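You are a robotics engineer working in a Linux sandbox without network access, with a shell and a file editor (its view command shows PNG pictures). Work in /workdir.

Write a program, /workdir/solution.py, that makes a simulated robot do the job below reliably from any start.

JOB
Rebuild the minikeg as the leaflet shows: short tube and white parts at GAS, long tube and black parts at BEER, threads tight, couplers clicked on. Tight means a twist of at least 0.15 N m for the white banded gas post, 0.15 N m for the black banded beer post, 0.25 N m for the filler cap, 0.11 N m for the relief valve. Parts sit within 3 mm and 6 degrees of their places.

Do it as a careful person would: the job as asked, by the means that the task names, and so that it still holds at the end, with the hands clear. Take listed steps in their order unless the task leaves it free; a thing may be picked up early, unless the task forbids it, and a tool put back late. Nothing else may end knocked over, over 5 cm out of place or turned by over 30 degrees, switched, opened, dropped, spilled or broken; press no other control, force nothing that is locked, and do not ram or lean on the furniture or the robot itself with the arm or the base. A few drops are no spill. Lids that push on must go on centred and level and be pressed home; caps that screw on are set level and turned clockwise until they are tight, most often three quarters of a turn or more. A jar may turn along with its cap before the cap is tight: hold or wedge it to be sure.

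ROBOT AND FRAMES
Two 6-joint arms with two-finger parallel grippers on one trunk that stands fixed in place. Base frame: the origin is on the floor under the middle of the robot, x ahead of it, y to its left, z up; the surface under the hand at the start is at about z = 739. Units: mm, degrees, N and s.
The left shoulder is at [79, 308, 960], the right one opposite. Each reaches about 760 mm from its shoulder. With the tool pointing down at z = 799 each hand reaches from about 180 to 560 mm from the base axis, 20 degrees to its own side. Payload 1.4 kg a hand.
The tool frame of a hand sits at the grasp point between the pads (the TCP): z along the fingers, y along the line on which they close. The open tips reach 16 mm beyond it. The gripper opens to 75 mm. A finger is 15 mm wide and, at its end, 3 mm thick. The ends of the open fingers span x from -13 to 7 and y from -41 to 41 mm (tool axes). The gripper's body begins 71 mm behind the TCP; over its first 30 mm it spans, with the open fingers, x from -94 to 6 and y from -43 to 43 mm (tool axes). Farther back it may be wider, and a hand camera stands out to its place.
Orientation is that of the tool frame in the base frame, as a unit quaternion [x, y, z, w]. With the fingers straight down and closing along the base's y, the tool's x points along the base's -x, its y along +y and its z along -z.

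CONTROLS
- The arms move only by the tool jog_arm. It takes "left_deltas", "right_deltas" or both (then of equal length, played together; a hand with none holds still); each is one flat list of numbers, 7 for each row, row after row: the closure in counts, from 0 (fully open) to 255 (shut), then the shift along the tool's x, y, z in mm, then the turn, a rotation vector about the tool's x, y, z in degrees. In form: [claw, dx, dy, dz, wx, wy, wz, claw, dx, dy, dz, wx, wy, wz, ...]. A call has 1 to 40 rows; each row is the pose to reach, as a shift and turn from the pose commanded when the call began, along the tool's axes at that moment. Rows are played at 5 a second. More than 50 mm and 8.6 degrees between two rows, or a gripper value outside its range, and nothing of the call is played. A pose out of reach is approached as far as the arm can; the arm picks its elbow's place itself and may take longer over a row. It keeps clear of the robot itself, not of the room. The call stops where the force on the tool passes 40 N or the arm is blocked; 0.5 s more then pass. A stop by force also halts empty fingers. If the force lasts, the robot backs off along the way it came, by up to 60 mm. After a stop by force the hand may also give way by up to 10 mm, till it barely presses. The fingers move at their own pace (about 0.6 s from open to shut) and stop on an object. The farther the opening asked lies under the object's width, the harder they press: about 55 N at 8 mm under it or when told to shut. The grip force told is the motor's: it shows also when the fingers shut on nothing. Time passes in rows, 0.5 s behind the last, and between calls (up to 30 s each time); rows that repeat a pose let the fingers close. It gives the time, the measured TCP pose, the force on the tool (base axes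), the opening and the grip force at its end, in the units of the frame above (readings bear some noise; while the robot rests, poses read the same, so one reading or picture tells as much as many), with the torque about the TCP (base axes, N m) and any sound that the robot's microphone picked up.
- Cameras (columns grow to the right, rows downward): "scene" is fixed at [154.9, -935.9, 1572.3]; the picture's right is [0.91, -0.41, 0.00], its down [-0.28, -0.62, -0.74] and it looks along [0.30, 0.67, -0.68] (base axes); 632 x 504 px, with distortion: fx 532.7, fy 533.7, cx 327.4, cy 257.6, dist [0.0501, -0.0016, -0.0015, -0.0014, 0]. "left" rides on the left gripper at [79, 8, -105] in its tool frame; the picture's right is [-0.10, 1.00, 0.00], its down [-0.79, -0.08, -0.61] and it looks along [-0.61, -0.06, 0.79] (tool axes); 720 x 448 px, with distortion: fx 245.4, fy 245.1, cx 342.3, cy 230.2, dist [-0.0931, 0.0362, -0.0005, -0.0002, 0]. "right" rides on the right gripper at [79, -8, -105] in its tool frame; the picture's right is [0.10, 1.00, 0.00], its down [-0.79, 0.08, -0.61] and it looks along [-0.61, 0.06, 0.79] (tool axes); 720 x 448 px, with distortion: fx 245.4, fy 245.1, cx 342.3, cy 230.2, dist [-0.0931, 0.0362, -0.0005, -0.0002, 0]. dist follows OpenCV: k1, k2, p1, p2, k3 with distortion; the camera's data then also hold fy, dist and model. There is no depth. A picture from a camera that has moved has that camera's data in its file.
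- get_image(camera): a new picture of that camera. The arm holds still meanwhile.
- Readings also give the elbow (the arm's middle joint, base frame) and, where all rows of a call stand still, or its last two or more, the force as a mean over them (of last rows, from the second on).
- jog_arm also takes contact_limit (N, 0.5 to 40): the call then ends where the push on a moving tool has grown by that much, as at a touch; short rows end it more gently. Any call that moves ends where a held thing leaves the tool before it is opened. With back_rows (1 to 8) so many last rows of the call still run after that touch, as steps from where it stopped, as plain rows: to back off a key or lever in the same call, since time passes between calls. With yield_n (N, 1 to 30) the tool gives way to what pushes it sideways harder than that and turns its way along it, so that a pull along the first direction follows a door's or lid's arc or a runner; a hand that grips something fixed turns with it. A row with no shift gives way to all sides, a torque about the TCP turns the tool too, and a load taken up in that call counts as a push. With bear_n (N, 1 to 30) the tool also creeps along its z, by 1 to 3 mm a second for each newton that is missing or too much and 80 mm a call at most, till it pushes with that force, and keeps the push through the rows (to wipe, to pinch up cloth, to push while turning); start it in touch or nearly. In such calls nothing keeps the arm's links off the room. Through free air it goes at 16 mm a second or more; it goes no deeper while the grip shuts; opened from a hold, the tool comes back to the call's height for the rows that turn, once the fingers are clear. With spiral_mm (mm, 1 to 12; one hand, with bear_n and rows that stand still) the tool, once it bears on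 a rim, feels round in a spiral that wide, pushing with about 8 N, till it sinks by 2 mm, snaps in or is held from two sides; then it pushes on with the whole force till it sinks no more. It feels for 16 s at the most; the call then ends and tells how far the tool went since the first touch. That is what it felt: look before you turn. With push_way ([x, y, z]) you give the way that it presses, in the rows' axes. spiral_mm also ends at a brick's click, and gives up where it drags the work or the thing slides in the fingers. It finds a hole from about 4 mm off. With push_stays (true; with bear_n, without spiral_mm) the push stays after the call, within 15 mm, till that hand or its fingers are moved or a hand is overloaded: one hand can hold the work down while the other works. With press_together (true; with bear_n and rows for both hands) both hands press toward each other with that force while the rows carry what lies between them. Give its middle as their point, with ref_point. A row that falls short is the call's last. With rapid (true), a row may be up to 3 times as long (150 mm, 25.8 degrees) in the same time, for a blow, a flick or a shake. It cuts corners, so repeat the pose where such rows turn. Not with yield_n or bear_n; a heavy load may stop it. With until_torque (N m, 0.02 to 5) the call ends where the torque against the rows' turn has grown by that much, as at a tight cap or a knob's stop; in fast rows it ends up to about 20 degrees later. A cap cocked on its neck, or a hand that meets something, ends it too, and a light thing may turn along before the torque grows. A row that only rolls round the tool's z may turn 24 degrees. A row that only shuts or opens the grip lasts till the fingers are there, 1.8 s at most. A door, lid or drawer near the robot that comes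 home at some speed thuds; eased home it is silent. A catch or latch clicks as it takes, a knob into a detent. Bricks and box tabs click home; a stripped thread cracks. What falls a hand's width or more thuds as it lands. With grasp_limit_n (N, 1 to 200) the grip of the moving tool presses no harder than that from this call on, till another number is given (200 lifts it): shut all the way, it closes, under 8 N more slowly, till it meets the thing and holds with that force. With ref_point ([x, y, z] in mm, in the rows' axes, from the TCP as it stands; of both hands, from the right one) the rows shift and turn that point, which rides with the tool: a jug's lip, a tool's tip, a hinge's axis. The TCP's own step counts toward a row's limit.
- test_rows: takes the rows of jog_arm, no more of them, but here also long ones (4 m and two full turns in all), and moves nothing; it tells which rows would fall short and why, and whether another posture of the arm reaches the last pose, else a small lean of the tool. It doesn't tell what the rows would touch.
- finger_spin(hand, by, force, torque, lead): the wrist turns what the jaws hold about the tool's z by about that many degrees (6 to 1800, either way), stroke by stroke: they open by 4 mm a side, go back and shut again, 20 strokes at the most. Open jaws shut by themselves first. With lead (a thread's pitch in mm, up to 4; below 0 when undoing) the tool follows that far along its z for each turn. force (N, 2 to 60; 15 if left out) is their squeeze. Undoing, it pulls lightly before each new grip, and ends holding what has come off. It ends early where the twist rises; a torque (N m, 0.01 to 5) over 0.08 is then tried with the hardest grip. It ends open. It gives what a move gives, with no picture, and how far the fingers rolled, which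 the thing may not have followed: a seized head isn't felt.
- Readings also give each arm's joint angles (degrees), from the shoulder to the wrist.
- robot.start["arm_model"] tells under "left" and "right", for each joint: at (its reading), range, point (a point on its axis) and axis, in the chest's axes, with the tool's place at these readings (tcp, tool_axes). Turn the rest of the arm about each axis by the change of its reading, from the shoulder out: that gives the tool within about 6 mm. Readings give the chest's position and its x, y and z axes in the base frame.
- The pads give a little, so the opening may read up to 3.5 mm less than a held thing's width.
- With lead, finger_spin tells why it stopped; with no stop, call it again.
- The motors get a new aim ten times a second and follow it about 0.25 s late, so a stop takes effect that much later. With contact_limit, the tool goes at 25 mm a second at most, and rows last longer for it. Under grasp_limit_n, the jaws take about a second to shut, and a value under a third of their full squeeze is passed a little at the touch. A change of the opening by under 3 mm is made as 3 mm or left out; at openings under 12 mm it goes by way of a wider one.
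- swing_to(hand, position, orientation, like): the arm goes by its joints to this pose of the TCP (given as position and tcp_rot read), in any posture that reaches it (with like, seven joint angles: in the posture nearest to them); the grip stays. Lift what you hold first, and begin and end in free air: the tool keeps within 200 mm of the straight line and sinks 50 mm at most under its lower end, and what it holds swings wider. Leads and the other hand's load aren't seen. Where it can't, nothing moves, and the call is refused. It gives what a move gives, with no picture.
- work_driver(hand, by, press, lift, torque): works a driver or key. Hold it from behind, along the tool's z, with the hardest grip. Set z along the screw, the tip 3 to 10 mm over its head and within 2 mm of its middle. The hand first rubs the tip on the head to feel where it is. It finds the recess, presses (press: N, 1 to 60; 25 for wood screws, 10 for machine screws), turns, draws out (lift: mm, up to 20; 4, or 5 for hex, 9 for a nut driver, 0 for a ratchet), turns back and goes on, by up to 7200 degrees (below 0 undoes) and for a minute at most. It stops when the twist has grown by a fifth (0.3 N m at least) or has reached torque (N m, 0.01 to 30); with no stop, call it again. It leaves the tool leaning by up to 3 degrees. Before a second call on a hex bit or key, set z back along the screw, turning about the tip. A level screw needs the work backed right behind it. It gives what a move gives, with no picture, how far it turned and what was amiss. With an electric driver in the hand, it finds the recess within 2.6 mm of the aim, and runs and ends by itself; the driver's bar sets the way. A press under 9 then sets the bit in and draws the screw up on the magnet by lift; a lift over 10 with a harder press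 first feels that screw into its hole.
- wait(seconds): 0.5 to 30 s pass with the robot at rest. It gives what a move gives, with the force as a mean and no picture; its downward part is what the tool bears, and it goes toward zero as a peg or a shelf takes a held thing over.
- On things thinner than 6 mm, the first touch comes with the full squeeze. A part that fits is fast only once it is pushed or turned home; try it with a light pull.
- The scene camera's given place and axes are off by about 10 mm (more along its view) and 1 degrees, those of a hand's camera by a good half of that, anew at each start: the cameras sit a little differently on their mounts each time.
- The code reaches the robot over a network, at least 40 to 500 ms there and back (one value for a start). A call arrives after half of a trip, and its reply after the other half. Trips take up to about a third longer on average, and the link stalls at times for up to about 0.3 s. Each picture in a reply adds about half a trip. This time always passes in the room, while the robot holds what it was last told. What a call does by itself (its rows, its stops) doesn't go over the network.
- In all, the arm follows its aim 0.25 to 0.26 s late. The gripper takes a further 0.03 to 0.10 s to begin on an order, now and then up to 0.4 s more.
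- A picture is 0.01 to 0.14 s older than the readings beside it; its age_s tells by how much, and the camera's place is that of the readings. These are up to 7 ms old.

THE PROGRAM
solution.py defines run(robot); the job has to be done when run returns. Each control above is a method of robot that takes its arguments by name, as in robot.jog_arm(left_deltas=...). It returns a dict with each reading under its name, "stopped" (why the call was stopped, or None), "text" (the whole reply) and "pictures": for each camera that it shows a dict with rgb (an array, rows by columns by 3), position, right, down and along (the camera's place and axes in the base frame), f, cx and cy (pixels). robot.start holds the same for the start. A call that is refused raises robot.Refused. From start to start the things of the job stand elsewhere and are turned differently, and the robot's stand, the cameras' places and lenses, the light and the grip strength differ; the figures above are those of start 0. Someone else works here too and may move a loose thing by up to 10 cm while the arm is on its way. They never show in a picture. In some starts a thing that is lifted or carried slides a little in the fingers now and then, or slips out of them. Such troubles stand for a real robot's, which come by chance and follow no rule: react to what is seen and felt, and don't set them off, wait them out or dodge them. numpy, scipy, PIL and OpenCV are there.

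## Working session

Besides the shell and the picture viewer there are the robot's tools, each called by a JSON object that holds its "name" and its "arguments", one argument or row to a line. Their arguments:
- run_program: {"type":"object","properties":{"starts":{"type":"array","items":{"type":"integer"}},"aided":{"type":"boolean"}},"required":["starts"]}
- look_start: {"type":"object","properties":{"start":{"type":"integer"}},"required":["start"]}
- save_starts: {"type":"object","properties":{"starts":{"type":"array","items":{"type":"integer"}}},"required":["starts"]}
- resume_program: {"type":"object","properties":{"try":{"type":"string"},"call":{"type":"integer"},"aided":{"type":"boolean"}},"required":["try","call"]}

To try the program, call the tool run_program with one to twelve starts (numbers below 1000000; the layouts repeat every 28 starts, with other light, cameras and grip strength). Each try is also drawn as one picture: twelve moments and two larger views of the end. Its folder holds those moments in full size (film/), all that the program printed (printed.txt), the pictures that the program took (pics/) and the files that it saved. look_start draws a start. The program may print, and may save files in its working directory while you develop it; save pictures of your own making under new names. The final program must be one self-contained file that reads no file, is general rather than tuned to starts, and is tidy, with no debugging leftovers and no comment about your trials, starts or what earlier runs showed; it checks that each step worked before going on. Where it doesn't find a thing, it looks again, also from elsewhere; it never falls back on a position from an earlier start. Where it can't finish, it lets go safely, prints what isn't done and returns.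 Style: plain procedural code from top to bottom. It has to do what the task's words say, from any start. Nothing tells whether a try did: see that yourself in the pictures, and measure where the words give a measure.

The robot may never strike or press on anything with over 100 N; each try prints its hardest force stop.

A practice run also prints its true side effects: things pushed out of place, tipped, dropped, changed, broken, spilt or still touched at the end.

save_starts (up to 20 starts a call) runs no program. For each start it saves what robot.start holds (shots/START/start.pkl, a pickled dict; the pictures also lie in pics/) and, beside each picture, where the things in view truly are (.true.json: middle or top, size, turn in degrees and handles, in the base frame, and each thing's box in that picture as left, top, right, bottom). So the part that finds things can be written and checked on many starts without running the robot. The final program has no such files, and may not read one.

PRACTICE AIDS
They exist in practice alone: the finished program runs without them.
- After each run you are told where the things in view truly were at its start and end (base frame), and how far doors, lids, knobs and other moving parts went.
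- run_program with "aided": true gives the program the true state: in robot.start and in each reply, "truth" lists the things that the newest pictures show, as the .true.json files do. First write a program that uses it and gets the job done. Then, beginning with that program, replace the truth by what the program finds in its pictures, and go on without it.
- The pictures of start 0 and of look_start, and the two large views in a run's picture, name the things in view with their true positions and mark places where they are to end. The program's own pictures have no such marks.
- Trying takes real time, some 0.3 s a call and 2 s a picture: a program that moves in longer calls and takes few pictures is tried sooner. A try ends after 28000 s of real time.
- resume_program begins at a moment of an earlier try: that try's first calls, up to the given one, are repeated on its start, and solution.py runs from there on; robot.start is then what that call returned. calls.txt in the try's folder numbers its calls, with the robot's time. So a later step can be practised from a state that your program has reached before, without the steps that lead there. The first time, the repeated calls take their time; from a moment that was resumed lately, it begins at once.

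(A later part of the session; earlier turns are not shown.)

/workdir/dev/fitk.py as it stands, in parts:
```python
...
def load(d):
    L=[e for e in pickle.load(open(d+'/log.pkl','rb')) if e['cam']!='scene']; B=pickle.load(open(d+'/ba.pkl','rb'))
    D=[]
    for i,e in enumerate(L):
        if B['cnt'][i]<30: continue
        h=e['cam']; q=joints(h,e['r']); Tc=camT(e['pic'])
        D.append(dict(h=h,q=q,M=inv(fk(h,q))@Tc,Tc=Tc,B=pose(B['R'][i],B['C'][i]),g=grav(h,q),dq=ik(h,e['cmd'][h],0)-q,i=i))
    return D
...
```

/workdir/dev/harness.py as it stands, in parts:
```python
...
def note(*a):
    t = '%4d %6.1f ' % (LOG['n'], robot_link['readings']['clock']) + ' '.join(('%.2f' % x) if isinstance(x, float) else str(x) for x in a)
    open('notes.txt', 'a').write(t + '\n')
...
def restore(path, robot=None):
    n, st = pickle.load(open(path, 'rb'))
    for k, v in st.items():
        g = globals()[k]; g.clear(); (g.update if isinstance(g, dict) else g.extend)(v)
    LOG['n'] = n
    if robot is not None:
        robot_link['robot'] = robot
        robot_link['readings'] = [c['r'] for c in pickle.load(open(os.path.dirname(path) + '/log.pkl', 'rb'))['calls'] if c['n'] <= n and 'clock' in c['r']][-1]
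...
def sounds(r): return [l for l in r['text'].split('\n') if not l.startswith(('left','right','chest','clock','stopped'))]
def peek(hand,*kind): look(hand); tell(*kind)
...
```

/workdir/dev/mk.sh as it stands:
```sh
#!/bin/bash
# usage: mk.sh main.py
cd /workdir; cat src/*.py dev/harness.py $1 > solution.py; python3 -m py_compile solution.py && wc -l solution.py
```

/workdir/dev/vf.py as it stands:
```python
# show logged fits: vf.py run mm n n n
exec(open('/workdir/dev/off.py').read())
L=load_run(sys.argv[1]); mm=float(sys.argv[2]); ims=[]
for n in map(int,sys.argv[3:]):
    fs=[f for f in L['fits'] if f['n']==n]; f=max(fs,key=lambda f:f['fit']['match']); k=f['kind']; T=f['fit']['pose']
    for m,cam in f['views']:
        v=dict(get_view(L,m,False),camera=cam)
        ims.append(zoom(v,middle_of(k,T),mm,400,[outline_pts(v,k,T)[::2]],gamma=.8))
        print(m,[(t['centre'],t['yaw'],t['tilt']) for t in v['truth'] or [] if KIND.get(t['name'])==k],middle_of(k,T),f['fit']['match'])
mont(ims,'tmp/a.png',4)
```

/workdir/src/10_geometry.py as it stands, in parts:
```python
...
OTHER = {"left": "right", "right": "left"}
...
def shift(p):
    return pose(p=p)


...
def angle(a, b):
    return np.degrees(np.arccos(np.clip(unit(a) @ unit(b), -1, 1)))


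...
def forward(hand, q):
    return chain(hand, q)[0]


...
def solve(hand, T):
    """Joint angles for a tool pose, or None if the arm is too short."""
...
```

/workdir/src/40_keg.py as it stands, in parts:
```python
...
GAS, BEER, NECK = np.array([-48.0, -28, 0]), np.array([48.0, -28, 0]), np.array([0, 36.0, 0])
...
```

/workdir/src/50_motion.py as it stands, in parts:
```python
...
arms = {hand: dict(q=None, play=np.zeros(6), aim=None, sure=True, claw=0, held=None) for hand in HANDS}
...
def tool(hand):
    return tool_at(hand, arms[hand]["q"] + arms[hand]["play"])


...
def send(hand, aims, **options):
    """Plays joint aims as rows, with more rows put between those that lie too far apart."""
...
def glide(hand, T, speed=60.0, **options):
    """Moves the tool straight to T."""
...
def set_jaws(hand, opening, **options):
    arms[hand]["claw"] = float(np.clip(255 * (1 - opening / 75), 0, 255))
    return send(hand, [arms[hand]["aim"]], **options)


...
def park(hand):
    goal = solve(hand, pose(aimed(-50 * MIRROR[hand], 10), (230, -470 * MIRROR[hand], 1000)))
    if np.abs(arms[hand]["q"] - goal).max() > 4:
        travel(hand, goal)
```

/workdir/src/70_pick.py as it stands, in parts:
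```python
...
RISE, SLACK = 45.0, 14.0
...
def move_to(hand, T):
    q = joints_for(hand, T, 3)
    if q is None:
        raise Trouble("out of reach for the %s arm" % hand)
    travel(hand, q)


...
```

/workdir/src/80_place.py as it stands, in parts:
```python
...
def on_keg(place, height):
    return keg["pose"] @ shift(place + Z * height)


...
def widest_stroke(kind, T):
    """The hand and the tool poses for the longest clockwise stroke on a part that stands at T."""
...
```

{"name": "resume_program", "arguments": {
  "try": "runs/028_start8",
  "call": 694,
  "aided": true
}}

```text
start 8: the program ran to its end; ended at 1355 s after 55 calls; force stops 0; side effects: none; picture: runs/029_start8/film.png
truly, at the start (base frame, mm): minikeg middle [388.0, -68.0, 814.0], turned -90.0 degrees; short gas tube middle [504.0, 126.0, 764.0], turned -141.0 degrees; poppet valve middle [411.0, 168.0, 752.0], turned -67.0 degrees; long beer tube middle [468.0, 285.0, 809.0], turned -85.0 degrees; poppet valve middle [463.0, 63.0, 752.0], turned 142.0 degrees; sealing ring middle [222.0, -229.0, 742.0], turned 130.0 degrees; white banded gas post middle [200.0, 62.0, 751.0], turned -29.0 degrees; gas coupler middle [478.0, -232.0, 752.0], turned -24.0 degrees; black banded beer post middle [320.0, 346.0, 751.0], turned 81.0 degrees; beer coupler middle [331.0, -453.0, 752.0], turned -55.0 degrees; filler cap middle [327.0, -301.0, 752.0], turned -42.0 degrees; relief valve middle [518.0, 62.0, 748.0], turned 154.0 degrees; parts block middle [365.0, 223.0, 747.0], turned -95.0 degrees; tube rack middle [471.0, 253.0, 756.0], turned -85.0 degrees; leaflet middle [622.0, -394.0, 871.0], turned -96.0 degrees
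truly, at the end (base frame, mm): minikeg middle [388.0, -68.0, 814.0], turned -91.0 degrees; sealing ring middle [425.0, -69.0, 872.0], turned 1.0 degrees; white banded gas post middle [361.0, -19.0, 889.0], turned -21.0 degrees; gas coupler middle [361.0, -19.0, 924.0], turned 121.0 degrees; black banded beer post middle [359.0, -115.0, 889.0], turned -122.0 degrees; beer coupler middle [331.0, -453.0, 752.0], turned -55.0 degrees; filler cap middle [424.0, -68.0, 890.0], turned -61.0 degrees; relief valve middle [424.0, -68.0, 911.0], turned -20.0 degrees; parts block middle [365.0, 223.0, 747.0], turned -95.0 degrees; tube rack middle [471.0, 253.0, 756.0], turned -85.0 degrees; leaflet middle [622.0, -394.0, 871.0], turned -96.0 degrees
cpu 13 real 132 calls 749
```

```bash
cd /workdir && cat runs/029*/notes.txt | cut -c1-200; cat tmp/o2
```

```text
 694 1265.7 DETOUR gas coupler right [98.57  8.59 -0.58 -0.11  1.3   0.96] 6.36 [ 411.14 -322.22  754.56] [-0.37 -0.93 -0.07]
 697 1270.8 pick fit gas coupler 0.59 247 [-3.74  2.13  6.4  -0.31 -0.7  -0.2 ] 2282.77 -1489.73
 700 1274.1 pick fit gas coupler 0.58 237 [-0.11  0.14  0.12 -0.13 -0.3  -0.01] 2151.03 -1479.21
 703 1279.6 at grasp [ 0.84 -0.2  -1.07 -0.01 -0.04 -0.05] width 26.00
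 710 1292.5 PLAN gas coupler right [-55   0] 6.36
 713 1297.3 pick fit gas coupler 0.63 261 [ 5.32 -8.44  4.74 -0.34  0.14 -1.64] 1915.22 -1209.34
 716 1302.6 pick fit gas coupler 0.59 260 [ 0.19 -0.46 -0.02 -0.08  0.04 -0.15] 1793.35 -1164.78
 719 1308.0 at grasp [-0.64  0.03 -0.35 -0.26  0.22  0.11] width 25.80
 725 1328.3 held fit 0.47 452 [-5.    0.59  6.05 -0.2   1.68 -0.29] [0.47 0.46 0.47 0.4  0.38 0.31]
 727 1331.5 settle 0.64
 729 1331.5 held fit 0.47 442 [0.45 0.03 0.15 1.16 0.38 1.54] [0.47 0.47 0.47 0.46 0.4  0.44]
 730 1333.5 settle 0.22
 730 1333.5  tip [-0.09  0.2  43.54] axis [ 1.68 -0.66] F [1.2, 2.2, -2.1] w 25.80 None []
 730 1333.5 TRUTH gas coupler [-46.52 -27.82  45.  ] tilt 3 yaw 125.00
 730 1333.5 CHECKPOINT lined
 732 1336.6 4 tip [-0.81  0.75 39.04] axis [ 2.55 -0.9 ] F [0.5, -0.6, 1.5] w 25.50 None []
 733 1336.6 TRUTH gas coupler [-47.54 -26.83  40.  ] tilt 3 yaw 125.00
 734 1338.7 10 tip [-1.25  1.31 33.21] axis [ 0.6  -0.51] F [-1.0, -5.4, 0.0] w 25.50 None []
 735 1338.7 TRUTH gas coupler [-48.56 -25.85  34.  ] tilt 3 yaw 125.00
 736 1340.7 14 tip [-0.93  1.33 28.33] axis [ 0.5  -0.46] F [-0.7, -0.2, 0.4] w 25.50 None []
 737 1340.7 TRUTH gas coupler [-48.56 -25.85  29.  ] tilt 3 yaw 125.00
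 738 1342.7 18 tip [-1.59  1.32 26.4 ] axis [ 0.71 -0.54] F [0.6, 0.5, 2.7] w 25.50 None []
 739 1342.7 TRUTH gas coupler [-48.56 -25.85  28.  ] tilt 3 yaw 125.00
 740 1344.6 22 tip [-1.47  1.9  26.01] axis [ 0.74 -1.01] F [-0.8, 0.0, 4.3] w 25.50 None []
 741 1344.6 TRUTH gas coupler [-48.56 -25.85  27.  ] tilt 3 yaw 125.00
 742 1347.0 26 tip [-0.57  2.95 25.58] axis [ 0.61 -1.92] F [-0.8, -0.7, 3.9] w 25.50 None []
 743 1347.0 TRUTH gas coupler [-48.56 -25.85  27.  ] tilt 2 yaw 125.00
 744 1349.5 30 tip [-0.34  3.31 25.28] axis [ 0.29 -2.58] F [-2.4, -2.8, 5.6] w 25.50 None []
 745 1349.5 TRUTH gas coupler [-49.54 -26.87  27.  ] tilt 2 yaw 125.00
 745 1349.5 CHECKPOINT down
 749 1354.3 TRUTH gas coupler [-48.52 -27.85  27.  ] tilt 0 yaw 121.00
 749 1354.3 CHECKPOINT end
0 5s l-48/8 l30/5 r15/4 l30/6 l-62/9 Dl120[60]r-42/6 r0/8 r0/4 r-42/7 r-55/8 Dr-92[60]r-55/8
1 43s l40/5 l40/6 Dr-25[-1]r-48/6 r30/5 r-42/7 Dl106[53]l-55/7 r0/8 r0/4 l-42/7 r-48/6 Dr-112[60]r-48/7
2 9s r40/6 l58/7 r0/4 Dl-87[11]r-42/7 Dl-64[18]r-42/6 r30/9 r30/5 Dl93[46]r-48/7 Dr101[48]r-62/7 Dr96[53]r-48/7
3 3s l30/5 l30/5 l30/6 l0/4 l-48/10 r-55/8 r0/7 r0/3 Dl-103[8]l-55/8 r-55/7 r-48/6
4 16s l30/5 l15/4 l15/6 l30/5 Dl-103[14]r-48/7 Dl67[5]l-55/7 l0/8 r0/4 Dr-98[16]r-42/6 Dr84[60]r-48/6 r-48/8
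5 8s l30/5 l30/5 l30/6 l15/4 Dl97[22]l-48/7 l-62/9 r0/7 r30/6 Dl24[60]l-48/7 Dr83[60]r-48/6 Dr107[60]l-48/6
6 8s l30/5 l30/5 r0/4 l0/4 Dl120[30]r-55/6 Dl84[37]l-48/6 r0/7 r0/3 Dl67[16]l-48/7 Dr103[28]l-55/7 Dr88[60]r-48/6
7 8s l30/5 l30/5 r-30/8 r0/4 l-42/8 Dl130[19]l-55/7 r0/8 r0/3 Dl78[11]l-48/7 Dr-87[12]r-48/6 r-55/8
8 10s l15/4 l40/5 l15/5 l30/5 Dl79[8]r-42/6 l-62/9 r0/8 r0/4 l-48/7 Dr110[-1]l-48/6 Dr97[60]r-48/6
9 3s l50/7 l30/5 l30/6 l30/6 r-62/12 r-48/8 r0/7 r15/4 Dl-113[23]l-42/6 l-48/11 r-48/5
10 44s r30/5 l40/5 r15/5 r-30/7 Dl76[22]r-42/7 Dl-3[5]l-48/6 r-15/9 r0/4 r-42/10 Dr83[27]r-48/6 r-48/5
11 4s r50/7 l65/8 r30/6 r50/8 l-42/10 r-48/5 r0/8 r15/4 Dl126[10]r-48/6 Dr-102[34]r-48/6 r-55/7
12 7s l40/6 l50/6 l30/5 l0/5 Dl133[12]r-48/6 r-42/8 r0/7 r0/3 Dl86[58]l-48/7 Dr79[50]r-48/6 r-55/7
13 3s l65/10 l58/7 r15/4 l-48/6 r-48/7 r30/9 r40/7 r-48/7 Dr135[60]l-48/6 r-48/5
14 7s r40/6 l30/5 l30/5 l15/5 r-48/8 l-55/7 r30/9 l30/5 Dr130[6]l-48/7 r-48/6 r-48/5
15 6s l30/5 l50/6 r30/5 r15/5 r-42/6 Dl106[35]l-55/7 r15/9 r30/5 Dl-89[3]r-42/7 r-55/6 Dr94[60]r-62/7
16 2s l40/6 l65/7 l50/8 r30/5 r-48/6 r-48/6 r0/8 r0/4 r-42/6 r-48/6 r-48/6
17 5s l50/7 l40/5 l0/4 r15/4 l-55/7 r-62/9 l30/9 r30/6 Dr-75[15]r-48/8 Dr102[60]r-48/6 r-48/7
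18 6s r15/4 l50/6 l40/7 r0/4 r-42/6 Dl62[29]r-42/6 r0/8 r0/3 Dl89[35]l-48/7 r-48/6 r-48/6
19 6s l15/4 l30/5 l15/5 r-55/8 Dl89[49]l-48/6 r0/7 r0/4 Dr104[29]l-42/7 r-48/7 r-48/6
20 5s l30/5 l40/6 l15/5 l30/6 l-62/9 r-48/7 r0/8 r0/4 l-55/9 r-48/6 Dr-108[34]r-62/6
21 5s l30/5 l50/6 l40/8 r30/5 l-48/7 Dr94[22]r-55/7 l30/10 r30/6 r-42/7 Dr93[39]r-55/6 r-62/8
22 2s l15/4 l30/4 l15/5 l-48/8 r-42/8 r30/9 r15/4 l-55/8 r-48/6 r-48/6
23 6s r30/5 l65/7 r0/4 r30/5 Dr125[12]r-62/8 r-55/8 r0/8 r15/4 Dr115[21]l-55/8 Dr95[11]r-55/6 r-48/6
24 7s l15/4 l30/5 l15/5 l15/5 l-55/7 Dl117[60]r-48/8 r0/8 r15/5 Dl78[28]l-48/8 Dr116[42]l-42/6 Dr120[60]r-55/7
25 6s r30/5 l50/6 r0/4 l40/6 r-48/6 r-42/6 r0/7 r0/3 Dl-112[25]r-42/6 Dr101[60]r-55/6 r-48/5
26 6s l15/5 l50/6 l15/4 l30/6 l-55/8 Dr92[47]r-48/6 r40/11 r-15/6 r-48/8 r-55/6 Dr30[60]r-48/5
27 4s l15/4 l40/5 l15/5 r-48/7 Dl129[22]r-48/6 r-15/10 r30/5 l-55/8 Dr110[37]l-48/5 r-48/5
```

```bash
cd /workdir && OMP_NUM_THREADS=1 python3 dev/vf.py 029_start8 40 697 700 713 716 725 729
```

```text
697 [([478.0, -232.0, 752.0], -24.0, 94)] [ 479.07 -220.69  758.9 ] 0.589657584123141
700 [([478.0, -232.0, 752.0], -24.0, 94)] [ 478.96 -220.55  759.02] 0.5837793906491383
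713 [([401.0, -362.0, 752.0], -30.0, 94)] [ 405.32 -358.44  757.21] 0.6296129186086153
716 [([401.0, -362.0, 752.0], -30.0, 94)] [ 405.51 -358.91  757.19] 0.5898893686503083
724 [([363.0, -22.0, 942.0], 125.0, 2)] [360.1  -14.32 941.63] 0.4705125817093591
725 [([363.0, -22.0, 942.0], 125.0, 2)] [360.1  -14.32 941.63] 0.4705125817093591
728 [([362.0, -19.0, 941.0], 125.0, 3)] [359.24 -11.21 941.54] 0.4742729734172568
729 [([362.0, -19.0, 941.0], 125.0, 3)] [359.24 -11.21 941.54] 0.4742729734172568
```

View /workdir/tmp/a.png

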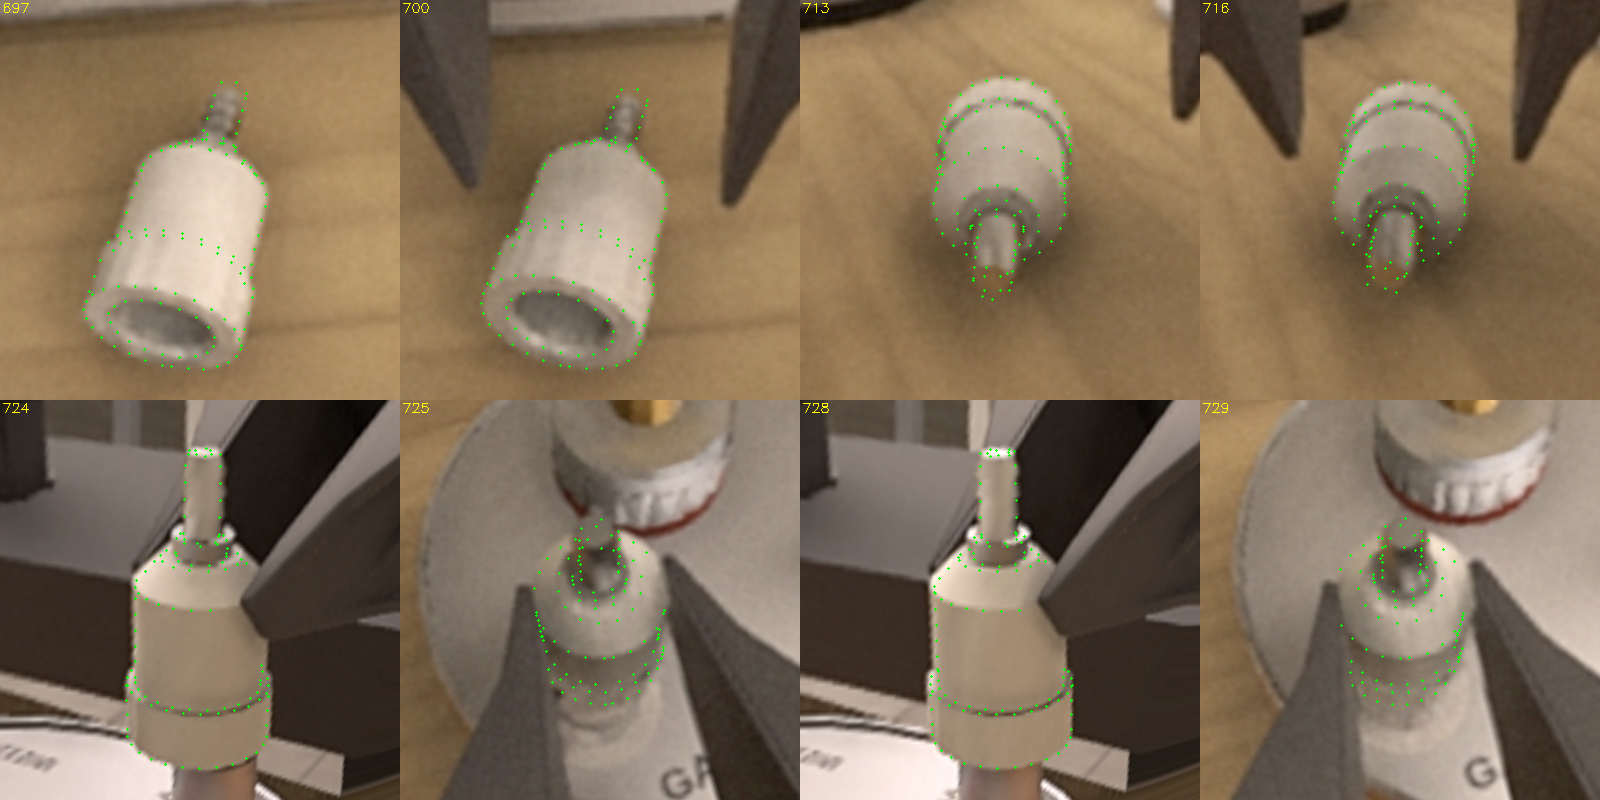

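```bash
cd /workdir && cat > dev/m8.py <<'E'
def main(robot):
    restore('/workdir/runs/029_start8/ck_end.pkl',robot)
    kind='gas coupler'; T=on_keg(GAS,27)
    hand, stroke = widest_stroke(kind, T); P=stroke[len(stroke)//2]; note(hand,len(stroke),angle(P[:3,2],-Z))
    park(OTHER[hand]); set_jaws(hand,40); move_to(hand,shift(Z*RISE)@P); glide(hand,P)
    set_jaws(hand,0,grasp_limit_n=200); z0=tool(hand)[:3,3]; peek(hand,kind)
    for n in (10,20,30):
        r=send(hand,[arms[hand]['aim']]*10,bear_n=n,push_way=(-tool(hand)[2,:3]).tolist())
        note(n,tool(hand)[:3,3]-z0,r[hand+'_force'],r['stopped'],sounds(r)); peek(hand,kind,'keg')
    set_jaws(hand,40); note(tool(hand)[:3,3]-z0); peek(hand,kind)
    glide(hand,shift(Z*RISE)@tool(hand)); note(tool(hand)[:3,3]-z0); peek(hand,kind)
E
dev/mk.sh dev/m8.py
```

```text
1887 solution.py
```

{"name": "resume_program", "arguments": {
  "try": "runs/029_start8",
  "call": 749,
  "aided": true
}}

```text
start 8: the program ran to its end; ended at 1381 s after 16 calls; force stops 1, the hardest at 108 N; side effects: none; picture: runs/030_start8/film.png
truly, at the start (base frame, mm): minikeg middle [388.0, -68.0, 814.0], turned -90.0 degrees; short gas tube middle [504.0, 126.0, 764.0], turned -141.0 degrees; poppet valve middle [411.0, 168.0, 752.0], turned -67.0 degrees; long beer tube middle [468.0, 285.0, 809.0], turned -85.0 degrees; poppet valve middle [463.0, 63.0, 752.0], turned 142.0 degrees; sealing ring middle [222.0, -229.0, 742.0], turned 130.0 degrees; white banded gas post middle [200.0, 62.0, 751.0], turned -29.0 degrees; gas coupler middle [478.0, -232.0, 752.0], turned -24.0 degrees; black banded beer post middle [320.0, 346.0, 751.0], turned 81.0 degrees; beer coupler middle [331.0, -453.0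, 752.0], turned -55.0 degrees; filler cap middle [327.0, -301.0, 752.0], turned -42.0 degrees; relief valve middle [518.0, 62.0, 748.0], turned 154.0 degrees; parts block middle [365.0, 223.0, 747.0], turned -95.0 degrees; tube rack middle [471.0, 253.0, 756.0], turned -85.0 degrees; leaflet middle [622.0, -394.0, 871.0], turned -96.0 degrees
truly, at the end (base frame, mm): minikeg middle [387.0, -68.0, 814.0], turned -91.0 degrees; sealing ring middle [423.0, -68.0, 872.0], turned 2.0 degrees; white banded gas post middle [360.0, -20.0, 889.0], turned -20.0 degrees; gas coupler middle [360.0, -20.0, 923.0], turned 130.0 degrees; black banded beer post middle [359.0, -116.0, 889.0], turned -121.0 degrees; beer coupler middle [331.0, -453.0, 752.0], turned -55.0 degrees; filler cap middle [423.0, -68.0, 890.0], turned -60.0 degrees; relief valve middle [423.0, -68.0, 911.0], turned -19.0 degrees; parts block middle [365.0, 223.0, 747.0], turned -95.0 degrees; tube rack middle [471.0, 253.0, 756.0], turned -85.0 degrees; leaflet middle [622.0, -394.0, 871.0], turned -96.0 degrees
cpu 3 real 59 calls 765
```

```bash
cd /workdir && cat runs/030*/notes.txt | cut -c1-300
```

```text
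 749 1354.3 left 9 10.00
 755 1367.7 TRUTH gas coupler [-47.52 -27.83  27.  ] tilt 1 yaw 130.00
 756 1370.7 10 [-0.34 -0.09 -1.8 ] [5.5, -4.7, 9.3] None []
 757 1370.7 TRUTH keg [387.0, -68.0, 814.0] -91.00
 757 1370.7 TRUTH gas coupler [-48.52 -27.85  27.  ] tilt 2 yaw 130.00
 758 1373.7 20 [-1.26 -0.01 -5.  ] [1.6, -2.0, 18.2] None ['heard: snap']
 759 1373.7 TRUTH keg [387.0, -68.0, 814.0] -91.00
 759 1373.7 TRUTH gas coupler [-48.5  -28.85  26.  ] tilt 2 yaw 130.00
 760 1376.6 30 [-1.73 -0.28 -7.4 ] [-1.5, 3.2, 27.1] None []
 761 1376.6 TRUTH keg [387.0, -68.0, 814.0] -91.00
 761 1376.6 TRUTH gas coupler [-48.5  -28.85  26.  ] tilt 2 yaw 131.00
 762 1377.9 [  2.97  -3.96 -35.78]
 763 1377.9 TRUTH gas coupler [-47.52 -27.83  26.  ] tilt 0 yaw 130.00
 764 1380.2 [ 2.8  -3.35  2.7 ]
 765 1380.2 TRUTH gas coupler [-47.52 -27.83  26.  ] tilt 0 yaw 130.00
 765 1380.2 CHECKPOINT end
```

```bash
cd /workdir && python3 - <<'E'
import pickle
L=pickle.load(open('runs/030_start8/log.pkl','rb'))
for c in L['calls']:
    if c['n'] in (758,762): print(c['r']['text']); print([k for k in c['r']])
E
cat > dev/m8.py <<'E'
def main(robot):
    restore('/workdir/runs/029_start8/ck_end.pkl',robot)
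    kind='gas coupler'; T=on_keg(GAS,27)
    hand, stroke = widest_stroke(kind, T); P=stroke[len(stroke)//2]; note(hand,len(stroke),angle(P[:3,2],-Z))
    park(OTHER[hand]); set_jaws(hand,40); move_to(hand,shift(Z*RISE)@P); glide(hand,P)
    set_jaws(hand,0,grasp_limit_n=200); z0=tool(hand)[:3,3]; peek(hand,kind)
    for n in (15,30,1,1,1):
        r=send(hand,[arms[hand]['aim']]*12,bear_n=n,push_way=(-tool(hand)[2,:3]).tolist())
        note(n,tool(hand)[:3,3]-z0,r[hand+'_force'],r['stopped'],sounds(r))
    set_jaws(hand,40); note(tool(hand)[:3,3]-z0); peek(hand,kind)
    glide(hand,shift(Z*RISE)@tool(hand)); note(tool(hand)[:3,3]-z0); peek(hand,kind)
E
dev/mk.sh dev/m8.py
```

```text
clock: 1373.7
left_position: [350.0, -25.8, 925.5]
left_tcp_rot: [0.427, 0.895, -0.071, 0.109]
left_force: [1.6, -2.0, 18.2]
left_mean force: [2.5, -2.06, 16.35]
left_torque: [0.36, 0.19, -0.05]
left_gripper_width: 25.8
left_grip_force: 60.4
left_joint angles: [47.6, 33.5, 0.0, 72.7, 59.1, 87.2, -3.1]
left_elbow: [171.9, 178.1, 1180.1]
right_position: [228.7, -470.7, 993.7]
right_tcp_rot: [0.421, 0.903, -0.039, 0.076]
right_force: [-3.1, 2.9, -3.0]
right_mean force: [-1.9, 2.98, -2.2]
right_torque: [-0.01, 0.05, 0.02]
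right_gripper_width: 40.2
right_grip_force: 0.1
right_joint angles: [-45.4, -6.3, 0.0, 106.6, 70.0, 91.0, 4.4]
right_elbow: [53.8, -293.1, 1222.0]
left joints allow a turn about the tool's z of: [120.0, -120.0]
chest position: [-0.1, -0.0, 960.0]
chest axes: [[1.0, 0.0, 0.0003], [0.0, 1.0, 0.0], [-0.0003, 0.0, 1.0]]
heard: snap
['stopped', 'text', 'clock', 'left_position', 'left_tcp_rot', 'left_force', 'left_mean force', 'left_torque', 'left_gripper_width', 'left_grip_force', 'left_joint angles', 'left_elbow', 'right_position', 'right_tcp_rot', 'right_force', 'right_mean force', 'right_torque', 'right_gripper_width', 'right_grip_force', 'right_joint angles', 'right_elbow', "left joints allow a turn about the tool's z of", 'chest position', 'chest axes', 'heard', 'truth']
clock: 1377.9
left_position: [354.2, -30.5, 894.0]
left_tcp_rot: [0.427, 0.894, -0.073, 0.115]
left_force: [2.8, -1.8, 2.0]
left_mean force: [-1.21, 3.06, 22.79]
left_torque: [0.05, 0.08, 0.03]
left_gripper_width: 39.8
left_grip_force: 0.0
left_joint angles: [47.6, 35.1, 0.0, 77.5, 52.0, 87.3, -3.1]
left_elbow: [176.0, 172.7, 1175.9]
right_position: [228.9, -470.6, 993.5]
right_tcp_rot: [0.42, 0.904, -0.038, 0.076]
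right_force: [-0.7, -0.3, 0.9]
right_mean force: [-2.03, 2.95, -2.37]
right_torque: [0.0, 0.01, -0.02]
right_gripper_width: 40.2
right_grip_force: 0.1
right_joint angles: [-45.3, -6.3, 0.0, 106.6, 70.0, 91.1, 4.4]
right_elbow: [54.0, -294.0, 1222.0]
left joints allow a turn about the tool's z of: [120.0, -120.0]
chest position: [0.1, -0.0, 960.0]
chest axes: [[1.0, 0.0, 0.0], [0.0, 1.0, 0.0], [0.0, 0.0, 1.0]]
stops so far: 1, the hardest at 108 N
stopped in row 1 (left hand): the force on the tool passed its limit at 108 N (the readings are from after the stop); the commanded pose is now the measured one
['stopped', 'text', 'clock', 'left_position', 'left_tcp_rot', 'left_force', 'left_mean force', 'left_torque', 'left_gripper_width', 'left_grip_force', 'left_joint angles', 'left_elbow', 'right_position', 'right_tcp_rot', 'right_force', 'right_mean force', 'right_torque', 'right_gripper_width', 'right_grip_force', 'right_joint angles', 'right_elbow', "left joints allow a turn about the tool's z of", 'chest position', 'chest axes', 'stops so far', 'stopped in row 1 (left hand)', 'truth']
1887 solution.py
```

{"name": "resume_program", "arguments": {
  "try": "runs/029_start8",
  "call": 749,
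  "aided": true
}}

```text
start 8: the program ran to its end; ended at 1387 s after 15 calls; force stops 0; side effects: none; picture: runs/031_start8/film.png
truly, at the start (base frame, mm): minikeg middle [388.0, -68.0, 814.0], turned -90.0 degrees; short gas tube middle [504.0, 126.0, 764.0], turned -141.0 degrees; poppet valve middle [411.0, 168.0, 752.0], turned -67.0 degrees; long beer tube middle [468.0, 285.0, 809.0], turned -85.0 degrees; poppet valve middle [463.0, 63.0, 752.0], turned 142.0 degrees; sealing ring middle [222.0, -229.0, 742.0], turned 130.0 degrees; white banded gas post middle [200.0, 62.0, 751.0], turned -29.0 degrees; gas coupler middle [478.0, -232.0, 752.0], turned -24.0 degrees; black banded beer post middle [320.0, 346.0, 751.0], turned 81.0 degrees; beer coupler middle [331.0, -453.0, 752.0], turned -55.0 degrees; filler cap middle [327.0, -301.0, 752.0], turned -42.0 degrees; relief valve middle [518.0, 62.0, 748.0], turned 154.0 degrees; parts block middle [365.0, 223.0, 747.0], turned -95.0 degrees; tube rack middle [471.0, 253.0, 756.0], turned -85.0 degrees; leaflet middle [622.0, -394.0, 871.0], turned -96.0 degrees
truly, at the end (base frame, mm): minikeg middle [388.0, -68.0, 814.0], turned -91.0 degrees; sealing ring middle [424.0, -69.0, 872.0], turned 1.0 degrees; white banded gas post middle [360.0, -19.0, 889.0], turned -20.0 degrees; gas coupler middle [360.0, -19.0, 923.0], turned 117.0 degrees; black banded beer post middle [359.0, -115.0, 889.0], turned -121.0 degrees; beer coupler middle [331.0, -453.0, 752.0], turned -55.0 degrees; filler cap middle [424.0, -68.0, 890.0], turned -61.0 degrees; relief valve middle [424.0, -68.0, 911.0], turned -19.0 degrees; parts block middle [365.0, 223.0, 747.0], turned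 -95.0 degrees; tube rack middle [471.0, 253.0, 756.0], turned -85.0 degrees; leaflet middle [622.0, -394.0, 871.0], turned -96.0 degrees
cpu 3 real 69 calls 764
```

```bash
cd /workdir && cat runs/031*/notes.txt | cut -c1-300
```

```text
 749 1354.3 left 9 10.00
 755 1367.8 TRUTH gas coupler [-48.52 -27.85  27.  ] tilt 1 yaw 117.00
 756 1371.2 15 [-0.66 -0.17 -3.32] [3.3, -1.7, 13.9] None []
 757 1374.3 30 [-0.94 -1.28 -7.57] [-1.8, 2.4, 26.5] None ['heard: snap']
 758 1377.4 1 [-0.68 -0.96 -4.24] [-7.4, 9.1, 8.0] None []
 759 1380.4 1 [-0.72 -0.83 -3.88] [-7.0, 9.3, 5.8] None []
 760 1383.5 1 [-0.72 -0.84 -3.65] [-7.6, 8.6, 5.3] None []
 761 1384.6 [  1.79  -3.22 -19.08]
 762 1384.6 TRUTH gas coupler [-48.5  -28.85  26.  ] tilt 0 yaw 117.00
 763 1386.9 [ 5.66 -6.52  3.39]
 764 1386.9 TRUTH gas coupler [-48.5  -28.85  26.  ] tilt 0 yaw 117.00
 764 1386.9 CHECKPOINT end
```

```bash
cd /workdir && cat > dev/m8.py <<'E'
def main(robot):
    restore('/workdir/runs/029_start8/ck_end.pkl',robot)
    kind='gas coupler'; T=on_keg(GAS,27)
    hand, stroke = widest_stroke(kind, T); P=stroke[len(stroke)//2]; note(hand,len(stroke),angle(P[:3,2],-Z))
    park(OTHER[hand]); set_jaws(hand,40); move_to(hand,shift(Z*RISE)@P); glide(hand,P)
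    set_jaws(hand,0,grasp_limit_n=200); z0=tool(hand)[:3,3]; peek(hand,kind)
    A=forward(hand,arms[hand]['aim'])
    for d in range(10,130,10):
        r=send(hand,[solve(hand,shift(-Z*e)@A) for e in (d-5,d,d)])
        note(d,tool(hand)[:3,3]-z0,r[hand+'_force'],r['stopped'],sounds(r))
        if r['stopped'] or r[hand+'_force'][2]>30: break
    if not r['stopped']:
        r=send(hand,[solve(hand,shift(-Z*e)@A) for e in np.r_[np.linspace(d,0,10),0,0]])
    note(tool(hand)[:3,3]-z0,r[hand+'_force'],r['stopped'],sounds(r))
    set_jaws(hand,40); note(tool(hand)[:3,3]-z0); peek(hand,kind)
    glide(hand,shift(Z*RISE)@tool(hand)); note(tool(hand)[:3,3]-z0); peek(hand,kind,'keg')
E
dev/mk.sh dev/m8.py
```

```text
1892 solution.py
```

{"name": "resume_program", "arguments": {
  "try": "runs/029_start8",
  "call": 749,
  "aided": true
}}

```text
start 8: the program ran to its end; ended at 1388 s after 21 calls; force stops 0; side effects: none; picture: runs/032_start8/film.png
truly, at the start (base frame, mm): minikeg middle [388.0, -68.0, 814.0], turned -90.0 degrees; short gas tube middle [504.0, 126.0, 764.0], turned -141.0 degrees; poppet valve middle [411.0, 168.0, 752.0], turned -67.0 degrees; long beer tube middle [468.0, 285.0, 809.0], turned -85.0 degrees; poppet valve middle [463.0, 63.0, 752.0], turned 142.0 degrees; sealing ring middle [222.0, -229.0, 742.0], turned 130.0 degrees; white banded gas post middle [200.0, 62.0, 751.0], turned -29.0 degrees; gas coupler middle [478.0, -232.0, 752.0], turned -24.0 degrees; black banded beer post middle [320.0, 346.0, 751.0], turned 81.0 degrees; beer coupler middle [331.0, -453.0, 752.0], turned -55.0 degrees; filler cap middle [327.0, -301.0, 752.0], turned -42.0 degrees; relief valve middle [518.0, 62.0, 748.0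], turned 154.0 degrees; parts block middle [365.0, 223.0, 747.0], turned -95.0 degrees; tube rack middle [471.0, 253.0, 756.0], turned -85.0 degrees; leaflet middle [622.0, -394.0, 871.0], turned -96.0 degrees
truly, at the end (base frame, mm): minikeg middle [387.0, -68.0, 814.0], turned -90.0 degrees; sealing ring middle [423.0, -68.0, 872.0], turned 2.0 degrees; white banded gas post middle [359.0, -20.0, 889.0], turned -20.0 degrees; gas coupler middle [359.0, -20.0, 923.0], turned 112.0 degrees; black banded beer post middle [358.0, -116.0, 889.0], turned -121.0 degrees; beer coupler middle [331.0, -453.0, 752.0], turned -55.0 degrees; filler cap middle [423.0, -68.0, 890.0], turned -60.0 degrees; relief valve middle [423.0, -68.0, 911.0], turned -19.0 degrees; parts block middle [365.0, 223.0, 747.0], turned -95.0 degrees; tube rack middle [471.0, 253.0, 756.0], turned -85.0 degrees; leaflet middle [622.0, -394.0, 871.0], turned -96.0 degrees
cpu 3 real 77 calls 770
```

```bash
cd /workdir && cat runs/032*/notes.txt | cut -c1-300
```

```text
 749 1354.3 left 9 10.00
 755 1367.9 TRUTH gas coupler [-48. -28.  27.] tilt 1 yaw 112.00
 756 1369.4 10 [ 0.23  0.03 -1.  ] [6.1, -5.2, 6.1] None []
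 757 1370.7 20 [-0.3   0.07 -2.02] [4.2, -4.3, 8.6] None []
 758 1372.0 30 [-0.31  0.17 -2.8 ] [3.8, -4.0, 11.6] None []
 759 1373.2 40 [-0.74 -0.04 -3.66] [1.7, -2.1, 15.7] None []
 760 1374.5 50 [-0.98  0.43 -5.04] [1.0, -2.0, 16.8] None ['heard: snap']
 761 1375.8 60 [-0.94  0.2  -5.92] [0.6, 0.9, 19.4] None []
 762 1377.2 70 [-0.88  0.22 -6.72] [-0.8, 0.9, 23.2] None []
 763 1378.5 80 [-1.32 -0.46 -7.62] [-3.3, 2.7, 26.1] None []
 764 1379.7 90 [ -1.84   0.13 -11.22] [-3.4, 3.5, 28.4] None []
 765 1381.0 100 [ -2.39   1.05 -14.43] [-4.5, 3.3, 31.5] None []
 766 1384.1 [-0.53 -0.37 -1.45] [-5.8, 5.6, 1.0] None []
 767 1385.2 [-1.    0.6  -1.15]
 768 1385.2 TRUTH gas coupler [-48. -28.  26.] tilt 0 yaw 112.00
 769 1387.6 [-3.06  2.4  43.31]
 770 1387.6 TRUTH keg [387.0, -68.0, 814.0] -90.00
 770 1387.6 TRUTH gas coupler [-48. -28.  26.] tilt 0 yaw 112.00
 770 1387.6 CHECKPOINT end
```

```bash
cd /workdir && cat dev/m3.py dev/m4.py dev/m6.py; grep -h -A14 "CHECKPOINT lined" runs/026_start8/notes.txt runs/025_start8/notes.txt runs/024_start8/notes.txt | grep -v turned | cut -c1-150 | head -70
```

```text
def main(robot):
    restore('/workdir/runs/013_start5/ck_survey.pkl',robot)
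    T={n:(middle_of(p['kind'],p['pose']) if n!='long tube' else apply(p['pose'],Z*120),p['pose'][:3,2]) for n,p in parts.items()}
    T['stub']=(on_keg(BEER,10)[:3,3],Z); T['neck']=(on_keg(NECK,15)[:3,3],Z)
    for hand in HANDS:
        park(OTHER[hand])
        for n,(c,ax) in T.items():
            if (c[1]>-20)!=(hand=='left'): continue
            qs=viewpoints(hand,c,(55,110),80,(25,75),8)
            def way(q): return (tool_at(hand,q)@mount(hand))[:3,3]-c
            qs.sort(key=lambda q:norm(way(q))+100*abs(unit(way(q))@ax))
            for q in qs[:2]:
                try: travel(hand,q)
                except Trouble as e: note(e); continue
                look(hand); note('SHOT',n,norm(way(q)),angle(way(q),ax))
def main(robot):
    restore('/workdir/runs/013_start5/ck_lined poppet2.pkl',robot)
    hand='left'; arm=arms[hand]; g=arm['held']['grip'][:3,3]
    glide(hand,shift(Z*12)@tool(hand))
    def rec(tag):
        v=look(hand); a=anchored(v); B=inverse(on_keg(BEER,0))
        e=apply(B@tool(hand),g); c=apply(B@a['camera']@inverse(mount(hand)),g)
        note('REC',tag,'enc',e,'cam-enc',c-e,'lead',arm['aim']-arm['q'],'dq',arm['q']-q0)
    q0=arm['q'].copy(); rec('start')
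    E=np.eye(6)
    for k in range(3): send(hand,[arm['aim']]*2); rec('hold')
    a=arm['q']+0.2*(arm['aim']-arm['q']); send(hand,[a,a]); rec('centre')
    for j in (5,4,3,1):
        for d in (1,2,0,-1,0):
            b=a+E[j]*(np.sign(d)*FRICTION[j]+d*(.2 if j in(3,4) else .5))
            send(hand,list(np.linspace(arm['aim'],b,4)[1:])+[b]); rec('J%d %2d'%(j+1,d))
def main(robot):
    robot_link['robot']=robot; take_readings(robot.start); out=[]
    for op in (40,0):
      for hand in ('right',):
        set_jaws(hand,op)
        for yaw,tilt,lean in [(0,0,0),(0,-15,0),(0,-25,0),(0,-35,0),(90,0,0),(90,0,20),(90,0,-20),(90,0,-40),(90,0,-55),(130,40,0),(150,50,0),(170,50,0),(120,30,-30),(-40,-30,0)]:
          for z in (750,):
            R=aimed(yaw,tilt,lean); back=inverse(forward(hand,arms[hand]['aim']))
            Ts=[pose(aimed(yaw/2),(320,-130,900)),pose(R,(320,-130,800)),pose(R,(300,-130,z))]+[pose(R,(x,-130,z)) for x in range(290,109,-5)]
            r=robot.test_rows(**{hand+'_deltas':np.ravel([np.r_[arms[hand]['claw'],to_step(back@T)] for T in Ts]).tolist()})
            out.append((hand,op,yaw,tilt,lean,z,r['text'],{k:v for k,v in r.items() if k not in('text','pictures')}))
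    pickle.dump(out,open('probe.pkl','wb'))
 558 1025.1 CHECKPOINT lined valve
 559 1026.8 3 tip [ 1.79  0.03 37.18] axis [-0.42 -0.45] F [-0.1, 0.0, 2.7] w 19.80 None []
 560 1028.5 6 tip [ 2.05  0.91 33.98] axis [-0.4  -0.62] F [1.0, -1.0, 0.9] w 19.80 None []
 561 1030.2 8 tip [ 1.97  0.98 33.79] axis [-0.43 -0.63] F [0.9, -0.8, 2.4] w 19.80 None []
 563 1030.2 held fit 0.49 135 [-0.94  0.73 -2.66 -0.44  6.42  1.41] [0.46 0.49 0.32 0.48 0.37 0.35]
 563 1030.2  tip [-1.93 -1.   33.84] axis [5.29 2.61] F [0.9, -0.8, 2.4] w 19.80 None []
 563 1030.2 TRUTH relief valve [-0.63 35.99 32.  ] tilt 0 yaw 54.00
 563 1030.2 CHECKPOINT down valve
 568 1034.7 TRUTH relief valve [-0.63 35.99 32.  ] tilt 0 yaw 54.00
 568 1034.7 REST 0.54 [-1.7  -0.13 32.21] [3.88 1.09]
 568 1034.7 CHECKPOINT done valve
 568 1034.7 stroke right 9 20.00
 578 1054.3 TRUTH relief valve [-0.35 35.78 32.  ] tilt 0 yaw 54.00
--
 904 1561.7 CHECKPOINT lined gas coupler
 905 1563.4 4 tip [ 0.16  0.42 37.91] axis [-0.42 -0.11] F [-3.5, 1.5, -0.8] w 26.00 None []
 906 1565.1 8 tip [-0.34  0.42 32.93] axis [0.06 0.03] F [-0.4, 0.2, 1.6] w 26.00 None []
 907 1566.6 12 tip [-0.25  0.18 28.45] axis [0.13 0.12] F [1.3, 1.2, 2.4] w 26.00 None []
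 908 1568.1 16 tip [-0.23  0.63 24.28] axis [ 0.01 -0.12] F [0.5, 0.8, 2.4] w 26.00 None []
 909 1569.6 20 tip [-0.85 -0.23 20.31] axis [0.13 0.17] F [0.2, -0.4, 1.5] w 26.00 None []
 910 1571.1 25 tip [-0.46  0.4  15.29] axis [0.11 0.06] F [0.3, 1.3, 2.0] w 26.00 None []
 911 1572.6 30 tip [-0.38  0.39 10.47] axis [0.07 0.07] F [1.1, 0.5, 1.3] w 26.00 None []
 912 1574.1 35 tip [-0.83  0.01  5.36] axis [0.12 0.14] F [-0.4, -0.5, 1.9] w 26.00 None []
 914 1574.1 held fit 0.43 374 [-1.42 -1.41  0.56  1.68 -3.99  1.8 ] [0.43 0.42 0.43 0.4  0.37 0.36]
 914 1574.1  tip [-2.82  3.56  3.55] axis [ 3.26 -3.33] F [-0.4, -0.5, 1.9] w 26.00 None []
 914 1574.1 CHECKPOINT down gas coupler
 919 1579.0 REST 0.23 [1.16 1.97 6.78] [-4.4  -3.54]
 919 1579.0 CHECKPOINT done gas coupler
 919 1579.0 CHECKPOINT end
--
 509  928.1 CHECKPOINT lined valve
 510  929.8 2 tip [ 1.41  1.61 39.1 ] axis [-0.56 -0.54] F [-0.3, -1.0, 3.2] w 20.00 None []
 511  931.5 4 tip [ 1.85  1.68 37.37] axis [-0.53 -0.86] F [-1.1, 1.1, 2.5] w 20.00 None []
 512  933.1 6 tip [ 1.92  1.73 37.05] axis [-0.7  -0.95] F [-1.7, 0.7, 5.2] w 20.00 None []
 513  935.1 8 tip [ 1.84  1.96 37.01] axis [-0.86 -1.16] F [-2.5, 1.1, 4.8] w 20.00 None []
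 515  935.1 held fit 0.42 124 [-0.53  1.1  -2.64  0.01  1.95 -0.22] [0.41 0.42 0.3  0.39 0.38 0.31]
 515  935.1  tip [-1.08  0.58 37.54] axis [0.38 0.36] F [-2.5, 1.1, 4.8] w 20.00 None []
 515  935.1 TRUTH relief valve [-0.63 35.99 37.  ] tilt 0 yaw 53.00
 515  935.1 CHECKPOINT down valve
 520  939.6 TRUTH relief valve [-0.63 35.99 37.  ] tilt 0 yaw 53.00
 520  939.6 REST 0.42 [-0.6   0.94 38.42] [-0.09 -1.46]
 520  939.6 CHECKPOINT done valve
 520  939.6 CHECKPOINT end
--
 221  350.6 CHECKPOINT lined gas post
 222  352.4 6 tip [ 0.35  0.83 14.7 ] axis [ 0.64 -0.86] F [-1.7, -2.0, 4.2] w 24.80 None ["right joints allow a turn about the tool's z of: [100.0, -
 223  354.4 10 tip [-0.45  2.1  13.96] axis [ 1.28 -1.42] F [-3.4, -4.8, 4.7] w 24.80 None ["right joints allow a turn about the tool's z of: [100.0, 
 224  356.4 12 tip [-1.38  3.32 13.01] axis [ 1.11 -1.52] F [-3.6, -4.9, 5.9] w 24.80 None ["right joints allow a turn about the tool's z of: [100.0, 
 225  356.4   anchor left 0.71 131 [-1.64  0.24  0.39 -0.04 -0.43 -0.11]
 226  356.4   anchor right 0.13 293 [-1.71 -1.18  0.2  -0.14  0.41 -0.1 ]
 226  356.4 held fit 0.45 221 [ 0.48 -1.52 -0.9   0.46 10.86 -3.54] [0.45 0.44 0.28 0.46 0.28 0.34]
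 226  356.4  tip [ 1.68  0.39 11.91] axis [-4.69  8.28] F [-3.6, -4.9, 5.9] w 24.80 None ["right joints allow a turn about the tool's z of: [100.0, -1
 226  356.4 TRUTH white banded gas post [-49.  -24.   12.5] tilt 9 yaw -167.00
 226  356.4 CHECKPOINT down gas post
 230  361.7   anchor left 0.78 144 [-1.5   0.14  0.46 -0.11 -0.41 -0.13]
 231  361.7   anchor right 0.14 285 [ 0.22 -0.47  1.17  0.02  0.05 -0.06]
 231  361.7 TRUTH white banded gas post [-49.  -27.    8.5] tilt 6 yaw -165.00
 231  361.7 REST 0.50 [ 0.07 -0.56  7.  ] [-3.45  3.38]
 231  361.7 CHECKPOINT done gas post
--
 315  555.1 CHECKPOINT lined beer post
 316  557.1 6 tip [-0.1   0.32 12.03] axis [-0.25 -0.04] F [-1.1, 1.3, 3.6] w 25.00 None ["left joints allow a turn about the tool's z of: [120.0, -11
 317  558.8 10 tip [ 0.13  0.19 11.77] axis [-0.4  -0.16] F [-2.7, 3.4, 6.4] w 25.00 None ["left joints allow a turn about the tool's z of: [120.0, -1
 318  560.7 12 tip [ 0.09  0.33 11.6 ] axis [-0.54 -0.27] F [-3.7, 4.4, 6.4] w 25.00 None ["left joints allow a turn about the tool's z of: [120.0, -1
 319  560.7   anchor left 0.40 221 [ 0.94  2.06  0.2  -0.46 -0.11  0.51]
 320  560.7   anchor right 0.78 123 [-0.68  0.57  1.42 -0.11 -0.18 -0.01]
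 320  560.7 held fit 0.51 308 [-0.8  -1.01 -1.14 -0.68  0.9   1.23] [0.51 0.51 0.49 0.49 0.42 0.33]
 320  560.7  tip [-0.05 -0.73 12.64] axis [ 1.09 -0.64] F [-3.7, 4.4, 6.4] w 25.00 None ["left joints allow a turn about the tool's z of: [120.0, -110
 320  560.7 TRUTH black banded beer post [ 48.  -28.   13.5] tilt 1 yaw 134.00
 320  560.7 CHECKPOINT down beer post
```

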